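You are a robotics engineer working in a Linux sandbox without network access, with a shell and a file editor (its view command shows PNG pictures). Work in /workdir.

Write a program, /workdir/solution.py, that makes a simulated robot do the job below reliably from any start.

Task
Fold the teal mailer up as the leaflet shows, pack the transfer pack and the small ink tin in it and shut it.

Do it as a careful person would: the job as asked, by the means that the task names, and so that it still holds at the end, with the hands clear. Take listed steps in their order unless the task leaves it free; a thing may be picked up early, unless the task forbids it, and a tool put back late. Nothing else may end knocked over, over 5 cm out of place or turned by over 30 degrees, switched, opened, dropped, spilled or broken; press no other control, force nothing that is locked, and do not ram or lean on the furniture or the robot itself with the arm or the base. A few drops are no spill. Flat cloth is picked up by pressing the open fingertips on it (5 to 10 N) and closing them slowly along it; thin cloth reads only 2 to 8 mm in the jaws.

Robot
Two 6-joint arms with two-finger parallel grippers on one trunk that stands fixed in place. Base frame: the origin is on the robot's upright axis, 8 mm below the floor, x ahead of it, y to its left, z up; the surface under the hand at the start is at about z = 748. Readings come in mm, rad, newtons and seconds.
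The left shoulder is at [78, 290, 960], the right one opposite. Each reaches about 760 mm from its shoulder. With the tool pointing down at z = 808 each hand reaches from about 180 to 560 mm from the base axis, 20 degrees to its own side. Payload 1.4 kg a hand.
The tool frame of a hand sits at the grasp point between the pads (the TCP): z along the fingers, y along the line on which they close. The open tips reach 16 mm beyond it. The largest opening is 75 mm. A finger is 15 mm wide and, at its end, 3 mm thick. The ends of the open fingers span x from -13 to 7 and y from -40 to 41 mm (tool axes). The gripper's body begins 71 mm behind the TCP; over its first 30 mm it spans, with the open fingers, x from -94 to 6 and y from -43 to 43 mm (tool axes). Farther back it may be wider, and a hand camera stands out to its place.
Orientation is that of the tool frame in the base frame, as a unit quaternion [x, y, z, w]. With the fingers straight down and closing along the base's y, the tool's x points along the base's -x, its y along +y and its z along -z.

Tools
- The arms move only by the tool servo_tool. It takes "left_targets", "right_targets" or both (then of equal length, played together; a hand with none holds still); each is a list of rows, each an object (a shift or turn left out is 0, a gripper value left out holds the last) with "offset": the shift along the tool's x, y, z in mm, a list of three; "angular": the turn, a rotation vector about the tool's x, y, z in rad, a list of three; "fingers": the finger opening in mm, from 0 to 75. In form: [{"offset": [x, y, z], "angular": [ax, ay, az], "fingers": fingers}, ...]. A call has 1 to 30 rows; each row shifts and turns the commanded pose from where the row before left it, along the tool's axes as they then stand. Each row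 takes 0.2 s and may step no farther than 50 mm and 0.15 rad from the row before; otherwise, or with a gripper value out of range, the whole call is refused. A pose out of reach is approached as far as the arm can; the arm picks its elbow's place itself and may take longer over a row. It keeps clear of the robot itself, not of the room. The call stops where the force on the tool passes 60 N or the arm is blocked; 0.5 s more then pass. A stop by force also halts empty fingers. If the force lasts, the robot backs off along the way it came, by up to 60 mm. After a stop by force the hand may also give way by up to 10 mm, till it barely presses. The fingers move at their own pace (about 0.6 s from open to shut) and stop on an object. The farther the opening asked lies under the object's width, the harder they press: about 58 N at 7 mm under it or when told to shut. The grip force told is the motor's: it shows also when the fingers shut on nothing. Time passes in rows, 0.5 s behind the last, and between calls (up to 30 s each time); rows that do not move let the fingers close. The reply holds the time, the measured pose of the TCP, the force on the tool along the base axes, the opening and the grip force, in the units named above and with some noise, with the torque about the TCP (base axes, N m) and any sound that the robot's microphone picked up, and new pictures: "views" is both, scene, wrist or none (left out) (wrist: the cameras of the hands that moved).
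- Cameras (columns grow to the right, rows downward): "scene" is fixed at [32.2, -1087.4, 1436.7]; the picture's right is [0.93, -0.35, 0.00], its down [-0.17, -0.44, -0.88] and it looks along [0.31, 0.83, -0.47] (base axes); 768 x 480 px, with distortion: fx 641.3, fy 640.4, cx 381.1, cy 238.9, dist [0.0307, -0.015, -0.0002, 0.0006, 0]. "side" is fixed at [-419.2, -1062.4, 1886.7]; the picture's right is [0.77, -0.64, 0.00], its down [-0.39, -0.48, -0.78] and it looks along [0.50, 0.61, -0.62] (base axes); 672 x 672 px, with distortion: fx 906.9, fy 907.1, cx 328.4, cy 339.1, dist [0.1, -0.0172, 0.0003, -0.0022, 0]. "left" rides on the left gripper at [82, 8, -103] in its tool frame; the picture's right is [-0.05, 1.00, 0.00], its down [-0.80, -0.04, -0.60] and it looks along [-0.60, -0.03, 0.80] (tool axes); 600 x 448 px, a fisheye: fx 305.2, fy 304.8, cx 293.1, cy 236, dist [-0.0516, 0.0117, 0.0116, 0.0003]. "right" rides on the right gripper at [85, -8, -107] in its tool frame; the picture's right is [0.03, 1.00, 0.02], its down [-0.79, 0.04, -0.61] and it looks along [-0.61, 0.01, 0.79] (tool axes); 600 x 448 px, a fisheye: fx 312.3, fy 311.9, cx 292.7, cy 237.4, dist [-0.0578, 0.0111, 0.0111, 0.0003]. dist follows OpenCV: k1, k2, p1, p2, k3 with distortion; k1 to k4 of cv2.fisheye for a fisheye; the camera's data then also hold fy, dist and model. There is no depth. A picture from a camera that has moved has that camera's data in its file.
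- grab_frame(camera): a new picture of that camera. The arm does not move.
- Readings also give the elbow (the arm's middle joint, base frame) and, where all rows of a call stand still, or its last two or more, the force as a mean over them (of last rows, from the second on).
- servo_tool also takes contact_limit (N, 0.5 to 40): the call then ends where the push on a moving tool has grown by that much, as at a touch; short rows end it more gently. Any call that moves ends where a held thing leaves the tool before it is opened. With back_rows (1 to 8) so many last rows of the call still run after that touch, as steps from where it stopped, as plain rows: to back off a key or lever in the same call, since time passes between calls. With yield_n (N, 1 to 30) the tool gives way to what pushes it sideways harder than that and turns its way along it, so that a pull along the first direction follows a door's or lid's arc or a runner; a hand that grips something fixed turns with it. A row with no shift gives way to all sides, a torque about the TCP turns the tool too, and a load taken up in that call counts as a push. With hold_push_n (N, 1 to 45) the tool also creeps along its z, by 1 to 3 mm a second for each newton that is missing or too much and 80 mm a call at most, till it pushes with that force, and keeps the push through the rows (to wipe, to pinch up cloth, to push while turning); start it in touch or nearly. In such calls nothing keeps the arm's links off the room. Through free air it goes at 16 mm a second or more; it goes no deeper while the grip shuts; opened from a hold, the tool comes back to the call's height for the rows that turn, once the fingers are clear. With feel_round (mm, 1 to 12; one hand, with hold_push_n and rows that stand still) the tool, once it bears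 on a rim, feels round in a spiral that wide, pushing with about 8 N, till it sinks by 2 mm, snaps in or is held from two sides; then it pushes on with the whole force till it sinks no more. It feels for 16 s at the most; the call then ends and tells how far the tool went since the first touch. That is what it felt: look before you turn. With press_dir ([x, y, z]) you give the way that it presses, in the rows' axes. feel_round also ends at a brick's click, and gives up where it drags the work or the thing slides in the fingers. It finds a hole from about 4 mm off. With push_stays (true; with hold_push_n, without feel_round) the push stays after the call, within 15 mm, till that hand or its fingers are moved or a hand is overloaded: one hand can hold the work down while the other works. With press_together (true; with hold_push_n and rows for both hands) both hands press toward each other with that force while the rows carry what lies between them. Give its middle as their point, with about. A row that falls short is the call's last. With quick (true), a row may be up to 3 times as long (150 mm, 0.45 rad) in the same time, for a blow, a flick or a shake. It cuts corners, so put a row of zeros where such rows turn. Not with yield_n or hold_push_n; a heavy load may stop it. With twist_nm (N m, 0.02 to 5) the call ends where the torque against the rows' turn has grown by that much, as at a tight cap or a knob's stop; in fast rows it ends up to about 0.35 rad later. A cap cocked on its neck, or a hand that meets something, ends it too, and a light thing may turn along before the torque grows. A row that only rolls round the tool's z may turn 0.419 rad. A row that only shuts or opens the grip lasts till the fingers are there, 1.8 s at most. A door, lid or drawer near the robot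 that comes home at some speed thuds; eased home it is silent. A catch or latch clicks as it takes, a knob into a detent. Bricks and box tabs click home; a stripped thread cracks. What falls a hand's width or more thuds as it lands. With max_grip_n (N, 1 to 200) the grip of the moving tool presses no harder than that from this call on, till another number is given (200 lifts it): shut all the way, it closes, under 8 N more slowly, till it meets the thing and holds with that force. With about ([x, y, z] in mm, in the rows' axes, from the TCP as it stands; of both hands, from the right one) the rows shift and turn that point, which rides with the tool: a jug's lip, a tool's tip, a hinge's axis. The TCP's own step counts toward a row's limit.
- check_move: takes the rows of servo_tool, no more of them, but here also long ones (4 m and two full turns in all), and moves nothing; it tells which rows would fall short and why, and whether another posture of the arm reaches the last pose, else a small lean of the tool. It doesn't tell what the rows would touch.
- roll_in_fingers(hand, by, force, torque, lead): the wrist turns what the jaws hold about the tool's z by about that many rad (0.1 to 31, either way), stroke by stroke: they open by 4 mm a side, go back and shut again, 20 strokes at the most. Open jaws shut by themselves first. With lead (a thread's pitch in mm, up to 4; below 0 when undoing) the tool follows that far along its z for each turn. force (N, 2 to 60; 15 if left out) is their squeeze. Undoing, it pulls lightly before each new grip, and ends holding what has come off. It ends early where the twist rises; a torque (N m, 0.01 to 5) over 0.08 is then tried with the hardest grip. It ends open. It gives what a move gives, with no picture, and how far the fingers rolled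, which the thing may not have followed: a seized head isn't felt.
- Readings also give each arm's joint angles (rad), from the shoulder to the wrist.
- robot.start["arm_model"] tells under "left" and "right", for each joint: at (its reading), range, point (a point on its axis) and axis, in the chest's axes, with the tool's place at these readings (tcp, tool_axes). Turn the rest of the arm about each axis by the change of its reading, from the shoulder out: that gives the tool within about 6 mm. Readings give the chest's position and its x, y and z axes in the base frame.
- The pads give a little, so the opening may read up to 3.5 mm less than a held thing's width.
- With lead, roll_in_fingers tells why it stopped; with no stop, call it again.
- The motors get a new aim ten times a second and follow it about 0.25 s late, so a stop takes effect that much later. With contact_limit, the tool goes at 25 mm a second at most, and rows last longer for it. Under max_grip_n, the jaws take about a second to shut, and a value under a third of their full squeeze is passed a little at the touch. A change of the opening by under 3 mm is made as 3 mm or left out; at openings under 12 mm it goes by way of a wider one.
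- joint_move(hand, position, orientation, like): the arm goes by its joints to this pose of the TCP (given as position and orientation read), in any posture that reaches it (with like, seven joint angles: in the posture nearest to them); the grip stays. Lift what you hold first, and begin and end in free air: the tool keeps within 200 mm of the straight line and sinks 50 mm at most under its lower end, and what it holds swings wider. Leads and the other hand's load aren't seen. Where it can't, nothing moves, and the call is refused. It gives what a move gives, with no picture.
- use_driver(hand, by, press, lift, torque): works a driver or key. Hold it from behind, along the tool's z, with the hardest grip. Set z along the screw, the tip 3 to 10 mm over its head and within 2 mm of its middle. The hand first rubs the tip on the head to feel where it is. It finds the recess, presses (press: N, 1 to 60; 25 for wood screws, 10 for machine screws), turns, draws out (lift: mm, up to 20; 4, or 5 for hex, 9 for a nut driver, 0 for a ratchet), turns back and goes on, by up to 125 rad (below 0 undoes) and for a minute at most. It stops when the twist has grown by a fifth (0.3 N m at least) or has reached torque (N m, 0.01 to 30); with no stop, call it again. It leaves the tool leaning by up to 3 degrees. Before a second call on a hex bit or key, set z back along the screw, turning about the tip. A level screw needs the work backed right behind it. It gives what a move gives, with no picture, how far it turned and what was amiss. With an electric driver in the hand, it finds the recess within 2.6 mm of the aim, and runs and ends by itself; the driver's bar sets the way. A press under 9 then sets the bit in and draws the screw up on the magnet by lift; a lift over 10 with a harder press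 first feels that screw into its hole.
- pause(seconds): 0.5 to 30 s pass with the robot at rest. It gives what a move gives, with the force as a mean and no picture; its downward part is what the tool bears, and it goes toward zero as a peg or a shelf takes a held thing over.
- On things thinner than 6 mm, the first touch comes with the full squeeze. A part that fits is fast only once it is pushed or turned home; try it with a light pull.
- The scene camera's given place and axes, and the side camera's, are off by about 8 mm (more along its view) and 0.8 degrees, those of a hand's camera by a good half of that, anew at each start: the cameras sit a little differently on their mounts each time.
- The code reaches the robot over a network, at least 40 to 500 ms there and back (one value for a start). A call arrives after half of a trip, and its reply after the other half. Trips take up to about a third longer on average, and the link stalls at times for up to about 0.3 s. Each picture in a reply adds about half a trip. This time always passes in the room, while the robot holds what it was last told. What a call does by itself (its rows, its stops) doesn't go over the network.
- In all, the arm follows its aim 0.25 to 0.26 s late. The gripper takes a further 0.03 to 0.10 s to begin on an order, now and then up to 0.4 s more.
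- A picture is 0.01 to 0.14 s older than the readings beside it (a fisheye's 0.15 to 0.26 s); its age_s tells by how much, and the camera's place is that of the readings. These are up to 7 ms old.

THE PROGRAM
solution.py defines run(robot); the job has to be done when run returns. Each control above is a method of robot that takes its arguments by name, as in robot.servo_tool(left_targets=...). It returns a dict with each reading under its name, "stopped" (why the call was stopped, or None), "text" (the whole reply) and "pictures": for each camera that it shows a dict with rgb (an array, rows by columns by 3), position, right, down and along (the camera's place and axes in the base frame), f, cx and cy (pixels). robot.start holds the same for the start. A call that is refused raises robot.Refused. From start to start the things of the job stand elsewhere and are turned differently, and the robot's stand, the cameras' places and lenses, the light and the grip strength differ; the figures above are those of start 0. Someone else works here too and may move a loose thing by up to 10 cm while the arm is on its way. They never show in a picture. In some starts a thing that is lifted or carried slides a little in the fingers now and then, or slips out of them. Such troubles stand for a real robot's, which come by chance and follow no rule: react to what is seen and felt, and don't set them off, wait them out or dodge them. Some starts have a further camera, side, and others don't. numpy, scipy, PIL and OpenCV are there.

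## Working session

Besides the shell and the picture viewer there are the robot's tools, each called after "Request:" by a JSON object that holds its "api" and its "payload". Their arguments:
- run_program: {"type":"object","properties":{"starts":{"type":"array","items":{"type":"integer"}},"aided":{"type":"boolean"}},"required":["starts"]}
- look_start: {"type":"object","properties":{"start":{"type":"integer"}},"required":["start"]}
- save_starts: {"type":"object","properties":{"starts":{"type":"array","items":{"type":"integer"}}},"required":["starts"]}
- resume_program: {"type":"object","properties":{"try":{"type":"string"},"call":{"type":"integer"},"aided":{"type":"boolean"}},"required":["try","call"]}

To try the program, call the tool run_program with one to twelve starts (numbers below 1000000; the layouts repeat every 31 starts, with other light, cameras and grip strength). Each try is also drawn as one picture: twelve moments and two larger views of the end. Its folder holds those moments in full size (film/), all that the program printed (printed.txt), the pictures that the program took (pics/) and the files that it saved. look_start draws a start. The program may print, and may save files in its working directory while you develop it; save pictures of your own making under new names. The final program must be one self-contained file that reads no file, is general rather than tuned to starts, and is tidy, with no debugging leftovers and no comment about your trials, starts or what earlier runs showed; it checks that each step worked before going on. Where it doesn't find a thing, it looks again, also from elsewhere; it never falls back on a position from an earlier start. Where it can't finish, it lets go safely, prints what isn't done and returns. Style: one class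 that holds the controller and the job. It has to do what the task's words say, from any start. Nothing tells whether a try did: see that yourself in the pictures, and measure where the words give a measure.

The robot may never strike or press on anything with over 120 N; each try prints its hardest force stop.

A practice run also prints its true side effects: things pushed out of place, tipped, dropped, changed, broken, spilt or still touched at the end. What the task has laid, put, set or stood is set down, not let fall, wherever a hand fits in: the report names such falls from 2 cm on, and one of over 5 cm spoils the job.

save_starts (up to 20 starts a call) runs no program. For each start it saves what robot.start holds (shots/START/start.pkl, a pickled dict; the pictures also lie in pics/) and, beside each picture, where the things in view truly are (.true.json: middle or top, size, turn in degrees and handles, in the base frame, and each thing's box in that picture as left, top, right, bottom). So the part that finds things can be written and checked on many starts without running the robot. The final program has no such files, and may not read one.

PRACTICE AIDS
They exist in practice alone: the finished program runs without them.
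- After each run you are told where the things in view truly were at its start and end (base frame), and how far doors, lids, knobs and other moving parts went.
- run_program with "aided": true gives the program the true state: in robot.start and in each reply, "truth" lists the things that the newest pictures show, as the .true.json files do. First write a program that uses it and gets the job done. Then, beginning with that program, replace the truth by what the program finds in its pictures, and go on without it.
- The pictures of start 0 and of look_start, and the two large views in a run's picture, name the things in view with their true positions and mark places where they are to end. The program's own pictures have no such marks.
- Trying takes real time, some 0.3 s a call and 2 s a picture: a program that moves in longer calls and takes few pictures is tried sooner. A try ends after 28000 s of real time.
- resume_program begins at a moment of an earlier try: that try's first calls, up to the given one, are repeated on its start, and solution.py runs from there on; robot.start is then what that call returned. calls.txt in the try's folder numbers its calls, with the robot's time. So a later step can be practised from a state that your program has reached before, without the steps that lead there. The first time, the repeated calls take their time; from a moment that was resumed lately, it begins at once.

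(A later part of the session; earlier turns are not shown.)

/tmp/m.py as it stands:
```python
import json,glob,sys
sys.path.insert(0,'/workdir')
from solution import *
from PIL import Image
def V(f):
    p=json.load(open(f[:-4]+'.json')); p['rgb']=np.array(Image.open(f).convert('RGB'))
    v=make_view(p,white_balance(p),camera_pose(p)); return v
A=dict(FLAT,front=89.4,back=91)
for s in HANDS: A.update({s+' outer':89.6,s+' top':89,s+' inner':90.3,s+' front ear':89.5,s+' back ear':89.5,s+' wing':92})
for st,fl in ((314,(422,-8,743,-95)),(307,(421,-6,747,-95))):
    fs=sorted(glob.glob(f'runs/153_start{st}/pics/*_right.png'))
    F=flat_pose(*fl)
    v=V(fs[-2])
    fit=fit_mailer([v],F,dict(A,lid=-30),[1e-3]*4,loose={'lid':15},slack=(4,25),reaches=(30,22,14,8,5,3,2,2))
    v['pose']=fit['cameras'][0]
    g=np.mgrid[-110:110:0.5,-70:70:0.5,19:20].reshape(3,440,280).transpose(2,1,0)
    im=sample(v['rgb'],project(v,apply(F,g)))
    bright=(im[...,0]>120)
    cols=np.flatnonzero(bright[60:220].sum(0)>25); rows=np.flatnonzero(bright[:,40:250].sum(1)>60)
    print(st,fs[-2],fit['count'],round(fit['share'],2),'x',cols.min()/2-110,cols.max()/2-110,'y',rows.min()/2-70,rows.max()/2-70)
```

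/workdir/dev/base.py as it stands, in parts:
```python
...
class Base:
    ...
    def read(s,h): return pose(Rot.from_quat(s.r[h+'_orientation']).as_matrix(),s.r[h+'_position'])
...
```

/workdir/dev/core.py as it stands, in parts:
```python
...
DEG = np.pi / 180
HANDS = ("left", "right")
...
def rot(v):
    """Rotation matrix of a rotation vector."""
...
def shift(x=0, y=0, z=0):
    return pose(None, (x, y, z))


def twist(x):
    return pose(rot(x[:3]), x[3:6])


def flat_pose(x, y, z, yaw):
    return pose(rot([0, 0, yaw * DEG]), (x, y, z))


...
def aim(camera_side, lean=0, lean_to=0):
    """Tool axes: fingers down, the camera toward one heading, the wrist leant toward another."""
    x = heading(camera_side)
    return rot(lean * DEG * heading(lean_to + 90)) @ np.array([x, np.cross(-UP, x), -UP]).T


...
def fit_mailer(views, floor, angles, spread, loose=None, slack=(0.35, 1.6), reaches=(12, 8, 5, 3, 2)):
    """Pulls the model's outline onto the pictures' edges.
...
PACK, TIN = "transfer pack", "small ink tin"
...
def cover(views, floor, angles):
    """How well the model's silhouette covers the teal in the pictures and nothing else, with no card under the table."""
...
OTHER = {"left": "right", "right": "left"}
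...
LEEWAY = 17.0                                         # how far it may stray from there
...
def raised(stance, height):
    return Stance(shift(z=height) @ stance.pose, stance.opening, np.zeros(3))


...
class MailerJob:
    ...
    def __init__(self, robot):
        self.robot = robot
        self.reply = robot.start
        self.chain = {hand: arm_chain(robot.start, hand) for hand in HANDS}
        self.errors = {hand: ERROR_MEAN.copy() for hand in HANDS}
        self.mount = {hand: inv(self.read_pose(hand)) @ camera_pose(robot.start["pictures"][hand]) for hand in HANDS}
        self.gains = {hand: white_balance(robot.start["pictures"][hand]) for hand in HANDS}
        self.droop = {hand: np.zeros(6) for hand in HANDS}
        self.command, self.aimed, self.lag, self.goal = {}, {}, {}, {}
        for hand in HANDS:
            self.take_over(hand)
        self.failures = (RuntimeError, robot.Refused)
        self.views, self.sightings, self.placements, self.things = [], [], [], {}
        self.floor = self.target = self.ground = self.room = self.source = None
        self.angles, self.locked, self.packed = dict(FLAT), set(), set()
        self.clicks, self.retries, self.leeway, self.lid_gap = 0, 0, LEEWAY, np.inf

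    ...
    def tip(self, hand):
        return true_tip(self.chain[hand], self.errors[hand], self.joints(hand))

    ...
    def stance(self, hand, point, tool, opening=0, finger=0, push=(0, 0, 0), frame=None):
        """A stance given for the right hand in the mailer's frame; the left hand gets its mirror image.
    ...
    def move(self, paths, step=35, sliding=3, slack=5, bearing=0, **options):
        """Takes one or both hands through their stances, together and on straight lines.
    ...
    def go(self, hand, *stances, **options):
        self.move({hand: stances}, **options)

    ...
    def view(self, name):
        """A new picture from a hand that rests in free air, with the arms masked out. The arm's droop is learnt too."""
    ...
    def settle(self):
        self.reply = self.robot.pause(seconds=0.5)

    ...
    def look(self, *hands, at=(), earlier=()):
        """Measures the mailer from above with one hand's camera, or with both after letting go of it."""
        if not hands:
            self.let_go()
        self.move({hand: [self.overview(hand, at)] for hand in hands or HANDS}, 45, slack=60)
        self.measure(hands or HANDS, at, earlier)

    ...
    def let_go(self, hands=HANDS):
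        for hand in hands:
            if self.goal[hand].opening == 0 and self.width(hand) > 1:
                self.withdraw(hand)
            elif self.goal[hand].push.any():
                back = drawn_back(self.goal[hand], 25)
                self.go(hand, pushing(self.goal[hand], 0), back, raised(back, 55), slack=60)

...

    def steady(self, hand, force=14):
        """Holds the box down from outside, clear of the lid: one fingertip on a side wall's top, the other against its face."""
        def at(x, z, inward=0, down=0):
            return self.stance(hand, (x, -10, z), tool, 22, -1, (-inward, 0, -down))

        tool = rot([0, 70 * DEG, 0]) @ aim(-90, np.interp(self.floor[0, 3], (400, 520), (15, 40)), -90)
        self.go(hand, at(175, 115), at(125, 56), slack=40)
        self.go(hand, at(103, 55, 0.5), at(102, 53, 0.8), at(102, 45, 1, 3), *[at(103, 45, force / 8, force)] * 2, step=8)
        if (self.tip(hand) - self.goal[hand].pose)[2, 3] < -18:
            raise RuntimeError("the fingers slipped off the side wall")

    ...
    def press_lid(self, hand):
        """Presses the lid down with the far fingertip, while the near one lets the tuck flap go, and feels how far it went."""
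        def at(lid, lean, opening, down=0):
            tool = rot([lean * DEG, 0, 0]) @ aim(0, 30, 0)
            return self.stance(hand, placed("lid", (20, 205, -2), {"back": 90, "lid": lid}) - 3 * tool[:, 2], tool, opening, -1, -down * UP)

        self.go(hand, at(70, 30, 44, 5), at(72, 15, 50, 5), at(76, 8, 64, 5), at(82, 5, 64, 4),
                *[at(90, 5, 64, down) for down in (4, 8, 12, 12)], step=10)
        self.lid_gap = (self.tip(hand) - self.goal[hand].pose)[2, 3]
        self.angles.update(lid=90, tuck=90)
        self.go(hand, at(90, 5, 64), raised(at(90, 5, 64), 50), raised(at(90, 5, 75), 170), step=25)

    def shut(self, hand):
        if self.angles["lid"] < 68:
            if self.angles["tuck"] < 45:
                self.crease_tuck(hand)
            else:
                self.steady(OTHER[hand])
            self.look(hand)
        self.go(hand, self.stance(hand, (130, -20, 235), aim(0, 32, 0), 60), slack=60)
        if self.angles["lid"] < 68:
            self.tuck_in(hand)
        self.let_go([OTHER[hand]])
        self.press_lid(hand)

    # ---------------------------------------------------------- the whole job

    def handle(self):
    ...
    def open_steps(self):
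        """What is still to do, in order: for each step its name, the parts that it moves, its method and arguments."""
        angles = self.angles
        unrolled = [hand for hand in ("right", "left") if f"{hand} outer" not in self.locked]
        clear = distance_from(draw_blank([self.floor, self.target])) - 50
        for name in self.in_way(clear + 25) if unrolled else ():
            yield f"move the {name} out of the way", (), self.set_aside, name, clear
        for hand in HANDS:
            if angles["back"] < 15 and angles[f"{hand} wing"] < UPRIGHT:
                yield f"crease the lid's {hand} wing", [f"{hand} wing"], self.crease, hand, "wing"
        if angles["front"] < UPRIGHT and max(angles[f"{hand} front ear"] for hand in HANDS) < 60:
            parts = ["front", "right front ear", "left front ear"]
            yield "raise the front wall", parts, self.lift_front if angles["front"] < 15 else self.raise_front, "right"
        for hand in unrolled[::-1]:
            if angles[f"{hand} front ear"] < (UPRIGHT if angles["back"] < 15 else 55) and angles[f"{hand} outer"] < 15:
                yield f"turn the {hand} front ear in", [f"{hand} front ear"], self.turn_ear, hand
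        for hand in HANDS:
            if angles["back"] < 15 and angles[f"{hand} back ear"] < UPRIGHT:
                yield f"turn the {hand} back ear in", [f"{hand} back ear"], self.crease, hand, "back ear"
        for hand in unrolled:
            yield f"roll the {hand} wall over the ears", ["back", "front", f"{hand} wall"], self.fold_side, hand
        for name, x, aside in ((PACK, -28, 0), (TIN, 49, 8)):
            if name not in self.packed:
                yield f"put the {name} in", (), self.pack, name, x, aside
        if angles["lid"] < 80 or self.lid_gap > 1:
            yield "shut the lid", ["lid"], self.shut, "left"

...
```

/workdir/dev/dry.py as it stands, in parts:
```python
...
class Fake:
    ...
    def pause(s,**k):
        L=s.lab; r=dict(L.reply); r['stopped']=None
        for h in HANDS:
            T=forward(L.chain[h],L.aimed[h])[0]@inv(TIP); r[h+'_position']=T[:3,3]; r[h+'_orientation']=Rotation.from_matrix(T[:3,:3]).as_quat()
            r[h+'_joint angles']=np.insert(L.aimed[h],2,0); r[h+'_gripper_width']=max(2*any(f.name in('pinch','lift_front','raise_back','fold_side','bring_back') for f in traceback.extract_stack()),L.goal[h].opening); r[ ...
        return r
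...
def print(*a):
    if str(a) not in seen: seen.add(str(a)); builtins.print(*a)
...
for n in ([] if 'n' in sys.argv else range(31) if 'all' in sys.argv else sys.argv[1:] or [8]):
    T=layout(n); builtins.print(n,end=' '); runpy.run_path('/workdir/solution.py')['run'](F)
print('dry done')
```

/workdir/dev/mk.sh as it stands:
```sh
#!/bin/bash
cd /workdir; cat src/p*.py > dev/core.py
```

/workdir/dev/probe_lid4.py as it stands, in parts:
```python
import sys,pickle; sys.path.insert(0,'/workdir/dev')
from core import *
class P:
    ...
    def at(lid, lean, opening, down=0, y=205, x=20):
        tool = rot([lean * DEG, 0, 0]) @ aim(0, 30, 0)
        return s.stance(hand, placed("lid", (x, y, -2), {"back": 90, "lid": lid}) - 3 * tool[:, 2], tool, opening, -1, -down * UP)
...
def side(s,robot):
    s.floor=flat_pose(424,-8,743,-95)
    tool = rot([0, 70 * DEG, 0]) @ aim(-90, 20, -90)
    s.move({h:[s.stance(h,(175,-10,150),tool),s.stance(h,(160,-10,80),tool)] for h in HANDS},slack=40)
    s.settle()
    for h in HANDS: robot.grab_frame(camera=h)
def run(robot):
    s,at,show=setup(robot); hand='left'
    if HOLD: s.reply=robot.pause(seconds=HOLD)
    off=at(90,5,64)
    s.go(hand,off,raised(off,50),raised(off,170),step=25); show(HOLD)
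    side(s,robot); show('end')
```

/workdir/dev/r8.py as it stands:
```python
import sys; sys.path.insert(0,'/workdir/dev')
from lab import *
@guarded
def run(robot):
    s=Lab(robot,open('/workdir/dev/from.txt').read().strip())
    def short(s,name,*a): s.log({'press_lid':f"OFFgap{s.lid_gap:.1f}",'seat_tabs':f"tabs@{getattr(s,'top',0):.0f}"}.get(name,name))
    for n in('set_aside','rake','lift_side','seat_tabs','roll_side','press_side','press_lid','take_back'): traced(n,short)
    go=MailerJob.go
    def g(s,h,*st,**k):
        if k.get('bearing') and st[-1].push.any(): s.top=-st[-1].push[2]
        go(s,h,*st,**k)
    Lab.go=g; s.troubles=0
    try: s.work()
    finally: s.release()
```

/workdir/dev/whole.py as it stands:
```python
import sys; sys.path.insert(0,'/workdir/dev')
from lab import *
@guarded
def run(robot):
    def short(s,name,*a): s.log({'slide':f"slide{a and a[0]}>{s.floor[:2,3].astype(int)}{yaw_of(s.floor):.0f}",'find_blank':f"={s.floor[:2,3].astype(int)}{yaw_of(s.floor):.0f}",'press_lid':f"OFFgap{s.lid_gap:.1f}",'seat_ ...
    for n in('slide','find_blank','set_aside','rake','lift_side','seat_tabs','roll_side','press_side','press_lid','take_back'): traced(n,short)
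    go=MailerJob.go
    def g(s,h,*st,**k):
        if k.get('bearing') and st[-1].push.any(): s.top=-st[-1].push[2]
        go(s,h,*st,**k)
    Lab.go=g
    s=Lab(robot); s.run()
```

View /workdir/v/d.png

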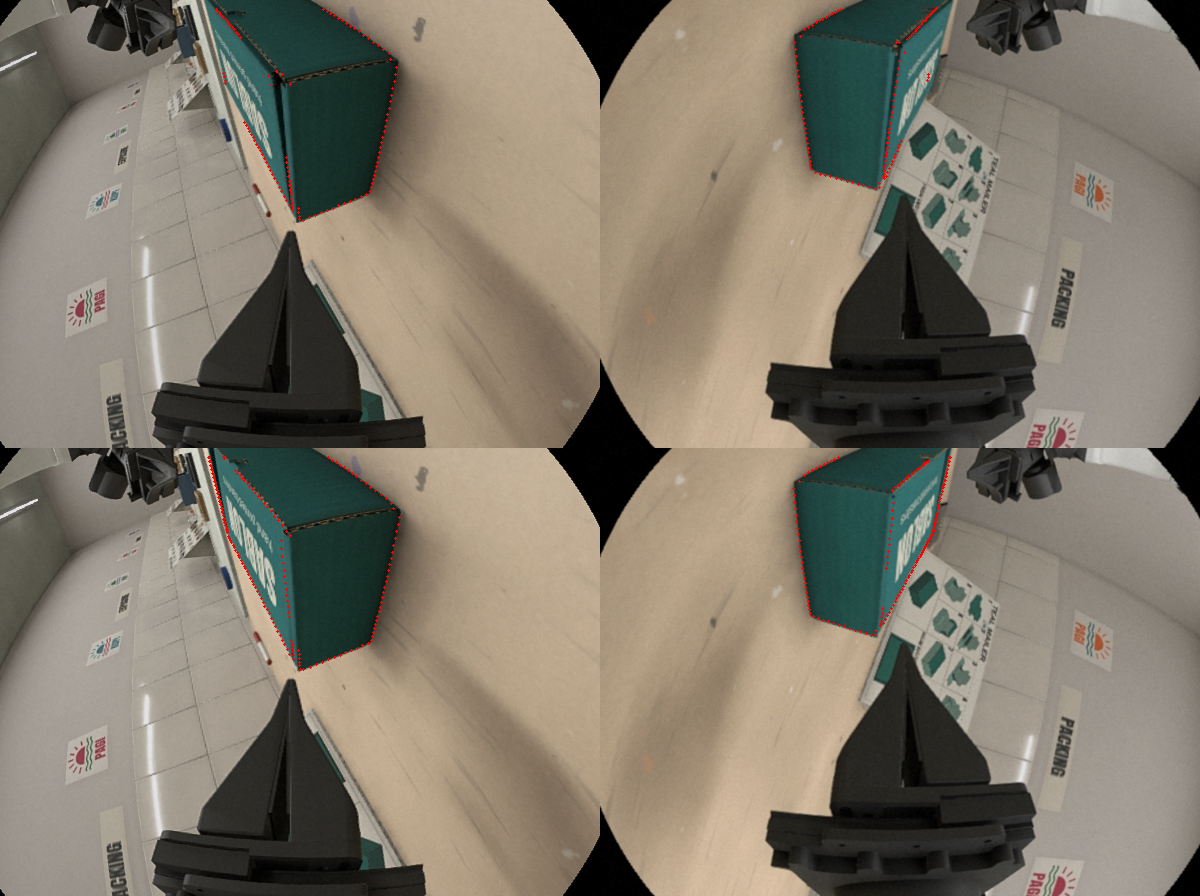

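```bash
cd /workdir; cmp solution.py dev/core.py && echo same; cat > /tmp/m4.py <<'E'
exec(open('/tmp/m.py').read().split('for st,fl')[0])
rng=np.random.default_rng(0)
cases=[('159_start314',(423,-8,743,-95),87.6),('160_start314',(423,-8,743,-95),91.4),('153_start314',(422,-8,743,-95),83.7),('153_start307',(421,-6,747,-95),91.3),('153_start301',(420,-10,740,-93),91.3),('153_start304',(417,-9,745,-89),91.3),('153_start311',(433,-4,742,-94),91.3)]
for run,fl,lid in cases:
    F=flat_pose(*fl); ends=[]; T=dict(A,lid=lid,tuck=179.3-lid)
    for h in HANDS:
        e=V(sorted(glob.glob(f'runs/{run}/pics/*_{h}.png'))[-1]); p0=e['pose']
        best=max((cover([{**e,'pose':shift(x,y,z)@p0}],F,T),x,y,z) for x in range(-32,33,8) for y in range(-32,33,8) for z in range(-24,25,8))
        e['pose']=shift(*best[1:])@p0
        e['pose']=fit_mailer([e],F,T,[1e-3]*4,slack=(3,15),reaches=(14,10,8,5,3,2,2))['cameras'][0]; ends.append(e)
    print(run,lid,end=': ')
    for k in range(3):
        vs=[{**e,'pose':e['pose']@twist(np.r_[rng.normal(0,0.4*DEG,3),rng.normal(0,2,3)])} for e in ends]
        G=F@flat_pose(*rng.normal(0,2,2),0,rng.normal(0,0.7))
        fs=[fit_mailer(vs,G,dict(A,lid=l,tuck=179.3-l),(6,6,1e-3,3),slack=(0.7,4)) for l in (91.3,87,83)]
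        print([round(float(f['share']),2) for f in fs],end=' ')
    print()
E
timeout 250 python3 /tmp/m4.py
```

```text
same
159_start314 87.6: [0.89, 0.9, 0.79] [0.89, 0.92, 0.82] [0.92, 0.87, 0.8] 
160_start314 91.4: [0.94, 0.86, 0.82] [0.95, 0.86, 0.83] [0.95, 0.88, 0.83] 
153_start314 83.7: [0.92, 0.86, 0.84] [0.93, 0.84, 0.85] [0.93, 0.85, 0.85] 
153_start307 91.3: [0.94, 0.87, 0.82] [0.94, 0.88, 0.81] [0.94, 0.88, 0.85] 
153_start301 91.3: [0.93, 0.91, 0.83] [0.92, 0.9, 0.84] [0.93, 0.9, 0.79] 
153_start304 91.3: [0.94, 0.9, 0.86] [0.93, 0.9, 0.84] [0.94, 0.91, 0.84] 
153_start311 91.3: [0.94, 0.88, 0.84] [0.93, 0.89, 0.84] [0.94, 0.88, 0.84] 
```

```bash
cd /workdir; python3 - <<'E'
import sys
sys.path.insert(0,'/workdir/dev'); from ed import *
sub('''        self.lid_gap = (self.tip(hand) - self.goal[hand].pose)[2, 3]
        self.angles.update(lid=90, tuck=90)
        self.go(hand, at(90, 5, 64), raised(at(90, 5, 64), 50), raised(at(90, 5, 75), 170), step=25)
''','''        self.reply = self.robot.pause(seconds=20)    # a lid that is let go at once may spring up again
        home = (self.tip(hand) - self.goal[hand].pose)[2, 3] <= 1
        self.angles.update(lid=90, tuck=90)
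        self.go(hand, at(90, 5, 64), raised(at(90, 5, 64), 50), raised(at(90, 5, 75), 170), step=25)
        return home

    def lid_looks_flush(self):
        """Looks along the lid from both sides, where a gap under it shows."""
        self.move({hand: [self.stance(hand, (175, -10, z), self.from_outside()) for z in (150, 90)] for hand in HANDS}, slack=60)
        self.settle()
        views = [self.view(hand) for hand in HANDS]
        flush, ajar = (fit_mailer(views, self.floor, {**self.angles, "lid": lid, "tuck": 179 - lid}, (6, 6, 1e-3, 3), slack=(0.7, 4))
                       for lid in (91, 85))
        return flush["share"] > ajar["share"]
''')
sub('''lets the tuck flap go, and feels how far it went."""''','''lets the tuck flap go. Tells whether it went home."""''')
sub('''        self.let_go([OTHER[hand]])
        self.press_lid(hand)
''','''        self.let_go([OTHER[hand]])
        if self.press_lid(hand):
            self.look(at=["lid"])
            self.closed = self.lid_looks_flush()
''')
sub('''    def steady(self, hand, force=14):''','''    def from_outside(self):
        """Tool axes for a hand that points at the box from beside it, nearly level."""
        return rot([0, 70 * DEG, 0]) @ aim(-90, np.interp(self.floor[0, 3], (400, 520), (15, 40)), -90)

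    def steady(self, hand, force=14):''')
sub('''(x, -10, z), tool, 22, -1, (-inward, 0, -down))

        tool = rot([0, 70 * DEG, 0]) @ aim(-90, np.interp(self.floor[0, 3], (400, 520), (15, 40)), -90)
''','''(x, -10, z), self.from_outside(), 22, -1, (-inward, 0, -down))

''')
sub("self.leeway, self.lid_gap = 0, 0, LEEWAY, np.inf","self.leeway, self.closed = 0, 0, LEEWAY, False")
sub('angles["lid"] < 80 or self.lid_gap > 1','angles["lid"] < 80 or not self.closed')
sub("((PACK, -28, 0), (TIN, 49, 8))","((PACK, -26, 0), (TIN, 50, 8))")
E
dev/mk.sh; diff dev/old/fallback3.py dev/core.py; grep -n lid_gap dev/*.py | cut -c1-200
python3 - <<'E'
s=open('/workdir/dev/probe_lid4.py').read().replace("off=at(90,5,64)\n","off=at(90,5,64,y=197)\n").replace("(160,-10,80)","(175,-10,90)")
open('/workdir/solution.py','w').write('HOLD=0\n'+s)
E
```

```text
857c857
<         self.clicks, self.retries, self.leeway, self.lid_gap = 0, 0, LEEWAY, np.inf
---
>         self.clicks, self.retries, self.leeway, self.closed = 0, 0, LEEWAY, False
1816a1817,1820
>     def from_outside(self):
>         """Tool axes for a hand that points at the box from beside it, nearly level."""
>         return rot([0, 70 * DEG, 0]) @ aim(-90, np.interp(self.floor[0, 3], (400, 520), (15, 40)), -90)
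> 
1820c1824
<             return self.stance(hand, (x, -10, z), tool, 22, -1, (-inward, 0, -down))
---
>             return self.stance(hand, (x, -10, z), self.from_outside(), 22, -1, (-inward, 0, -down))
1822d1825
<         tool = rot([0, 70 * DEG, 0]) @ aim(-90, np.interp(self.floor[0, 3], (400, 520), (15, 40)), -90)
1860c1863
<         """Presses the lid down with the far fingertip, while the near one lets the tuck flap go, and feels how far it went."""
---
>         """Presses the lid down with the far fingertip, while the near one lets the tuck flap go. Tells whether it went home."""
1867c1870,1871
<         self.lid_gap = (self.tip(hand) - self.goal[hand].pose)[2, 3]
---
>         self.reply = self.robot.pause(seconds=20)    # a lid that is let go at once may spring up again
>         home = (self.tip(hand) - self.goal[hand].pose)[2, 3] <= 1
1869a1874,1883
>         return home
> 
>     def lid_looks_flush(self):
>         """Looks along the lid from both sides, where a gap under it shows."""
>         self.move({hand: [self.stance(hand, (175, -10, z), self.from_outside()) for z in (150, 90)] for hand in HANDS}, slack=60)
>         self.settle()
>         views = [self.view(hand) for hand in HANDS]
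>         flush, ajar = (fit_mailer(views, self.floor, {**self.angles, "lid": lid, "tuck": 179 - lid}, (6, 6, 1e-3, 3), slack=(0.7, 4))
>                        for lid in (91, 85))
>         return flush["share"] > ajar["share"]
1882c1896,1898
<         self.press_lid(hand)
---
>         if self.press_lid(hand):
>             self.look(at=["lid"])
>             self.closed = self.lid_looks_flush()
1969c1985
<         for name, x, aside in ((PACK, -28, 0), (TIN, 49, 8)):
---
>         for name, x, aside in ((PACK, -26, 0), (TIN, 50, 8)):
1972c1988
<         if angles["lid"] < 80 or self.lid_gap > 1:
---
>         if angles["lid"] < 80 or not self.closed:
dev/lab.py:26:            s.__dict__.update(pickle.load(open(glob.glob(f'/workdir/runs/{resume}.pkl')[0],'rb'))); s.robot=Spy(robot,s); s.views=[]; s.failures=(RuntimeError,robot.Refused); s.things=ge
dev/r8.py:6:    def short(s,name,*a): s.log({'press_lid':f"OFFgap{s.lid_gap:.1f}",'seat_tabs':f"tabs@{getattr(s,'top',0):.0f}"}.get(name,name))
dev/whole.py:5:    def short(s,name,*a): s.log({'slide':f"slide{a and a[0]}>{s.floor[:2,3].astype(int)}{yaw_of(s.floor):.0f}",'find_blank':f"={s.floor[:2,3].astype(int)}{yaw_of(s.floor):.0f}",'press_l
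```

Request:
{"api": "resume_program", "payload": {"try": "153_start314", "call": 574, "aided": true}}

```text
start 314: the program ran to its end; ended at 1007 s after 7 calls; force stops 0; side effects: none; picture: runs/161_start314/film.png
truly, at the start (base frame, mm): teal mailer middle [416.0, 43.0, 743.0], turned -126.0 degrees; transfer pack middle [372.0, 454.0, 751.0], turned 76.0 degrees; teal mailer inside top [419.0, 40.0, 744.0], turned -126.0 degrees; small ink tin middle [420.0, -245.0, 751.0], turned 98.0 degrees; teal mailer right wall top middle [317.0, -95.0, 743.0], turned to 0.0 degrees (shut 90.0, open 0.0); teal mailer right outer wall middle [337.0, -67.0, 743.0], turned to 0.0 degrees (shut 90.0, open 0.0); teal mailer right inner wall middle [297.0, -123.0, 743.0], turned to 0.0 degrees (shut 90.0, open 0.0); teal mailer right back ear middle [416.0, -114.0, 743.0], turned to 0.0 degrees (shut 90.0, open 0.0); teal mailer right front ear middle [267.0, -7.0, 743.0], turned to -0.0 degrees (shut 90.0, open 0.0); teal mailer right lid wing middle [499.0, -159.0, 743.0], turned to 0.0 degrees (shut 90.0, open 0.0); teal mailer back wall middle [491.0, -12.0, 743.0], turned to -0.0 degrees (shut 90.0, open 0.0); teal mailer front wall middle [340.0, 97.0, 743.0], turned to 0.0 degrees (shut 90.0, open 0.0); teal mailer lid middle [566.0, -65.0, 743.0], turned to -0.0 degrees (shut 90.0, open 0.0); teal mailer left outer wall middle [494.0, 152.0, 743.0], turned to 0.0 degrees (shut 90.0, open 0.0); teal mailer left back ear middle [564.0, 93.0, 743.0], turned to 0.0 degrees (shut 90.0, open 0.0); teal mailer left front ear middle [415.0, 200.0, 743.0], turned to -0.0 degrees (shut 90.0, open 0.0)
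truly, at the end (base frame, mm): teal mailer middle [434.0, -14.0, 743.0], turned -96.0 degrees; transfer pack middle [436.0, 19.0, 754.0], turned -96.0 degrees; teal mailer left wall top middle [444.0, 86.0, 806.0], turned to 89.3 degrees (shut 90.0, open 0.0); teal mailer right wall top middle [424.0, -113.0, 806.0], turned to 88.6 degrees (shut 90.0, open 0.0); teal mailer left outer wall middle [445.0, 89.0, 774.0], turned to 89.6 degrees (shut 90.0, open 0.0); teal mailer left lid wing middle [441.0, 76.0, 788.0], turned to 95.2 degrees (shut 90.0, open 0.0); teal mailer right lid wing middle [422.0, -105.0, 788.0], turned to 89.1 degrees (shut 90.0, open 0.0); teal mailer right outer wall middle [423.0, -117.0, 774.0], turned to 89.6 degrees (shut 90.0, open 0.0); teal mailer lid middle [435.0, -14.0, 811.0], turned to 83.6 degrees (shut 90.0, open 0.0); teal mailer tuck flap middle [376.0, -8.0, 789.0], turned to 95.3 degrees (shut 90.0, open 0.0); teal mailer front wall middle [373.0, -7.0, 774.0], turned to 89.4 degrees (shut 90.0, open 0.0); teal mailer back wall middle [495.0, -20.0, 774.0], turned to 90.9 degrees (shut 90.0, open 0.0); leaflet middle [868.0, 183.0, 874.0], turned -76.0 degrees
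truly, parts that move: teal mailer right wall top turns from 90 (shut) to 0 (open) degrees: 0 at the start, 0 to 88.6 on the way, 88.6 at the end; teal mailer right outer wall turns from 90 (shut) to 0 (open) degrees: 0 at the start, 0 to 89.6 on the way, 89.6 at the end; teal mailer right inner wall turns from 90 (shut) to 0 (open) degrees: 0 at the start, 0 to 90.8 on the way, 90.8 at the end; teal mailer right back ear turns from 90 (shut) to 0 (open) degrees: 0 at the start, 0 to 0 on the way, 0 at the end; teal mailer right front ear turns from 90 (shut) to 0 (open) degrees: -0 at the start, -0 to -0 on the way, -0 at the end; teal mailer right lid wing turns from 90 (shut) to 0 (open) degrees: 0 at the start, 0 to 89.1 on the way, 89.1 at the end; teal mailer back wall turns from 90 (shut) to 0 (open) degrees: -0 at the start, -0 to 90.9 on the way, 90.9 at the end; teal mailer front wall turns from 90 (shut) to 0 (open) degrees: 0 at the start, 0 to 89.4 on the way, 89.4 at the end
0  [('lid', [435.0, -14.0], 83.6)]
end  [('lid', [435.0, -14.0], 83.6)]
```

```bash
cd /workdir; cp dev/core.py solution.py
```

```text
(no output)
```

```bash
cd /workdir; python3 - <<'E'
import sys
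sys.path.insert(0,'/workdir/dev'); from ed import *
sub('self.closed = self.lid_looks_flush()','self.closed = self.angles["lid"] > 80 and self.lid_looks_flush()')
sub('if angles["lid"] < 80 or not self.closed:','if not self.closed:')
E
dev/mk.sh; sed -i 's/f"OFFgap{s.lid_gap:.1f}"/"press_lid"/' dev/r8.py dev/whole.py; grep -c lid_gap dev/whole.py
sed -i "s/^cases=.*/cases=[('159_start314',(423,-8,743,-95),87.6),('160_start314',(423,-8,743,-95),91.4),('161_start314',(434,-14,743,-96),83.6)]/; s/for l in (91.3,87,83)/for l in (91,85)/; s/range(3):/range(6):/" /tmp/m4.py; cp dev/core.py solution.py; timeout 100 python3 /tmp/m4.py
cp dev/whole.py solution.py; timeout 120 python3 dev/dry.py 4 2>&1 | grep -v "card\|SHELF\|arms 2" | tail -12; cp dev/core.py solution.py
```

```text
0
159_start314 87.6: [0.87, 0.84] [0.82, 0.86] [0.9, 0.85] [0.81, 0.84] [0.81, 0.85] [0.9, 0.83] 
160_start314 91.4: [0.95, 0.81] [0.95, 0.82] [0.95, 0.83] [0.95, 0.84] [0.96, 0.82] [0.96, 0.85] 
161_start314 83.6: [0.67, 0.73] [0.67, 0.72] [0.69, 0.71] [0.69, 0.73] [0.69, 0.75] [0.68, 0.72] 
TypeError("'NoneType' object is not subscriptable") '' [('run', 12), ('run', 2028), ('work', 2020), ('_attempt', 131), ('attempt', 2004), ('shut', 1898), ('lid_looks_flush', 1881), ('<genexpr>', 1881), ('fit_mailer', 413), ('state', 399)]
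dry done
```

```bash
cd /workdir; python3 - <<'E'
import sys
sys.path.insert(0,'/workdir/dev'); from ed import *
sub('return flush["share"] > ajar["share"]','return flush["share"] > ajar["share"] + 0.04')
E
dev/mk.sh; cp dev/core.py solution.py; python3 -c "import solution"
```

```text
(no output)
```

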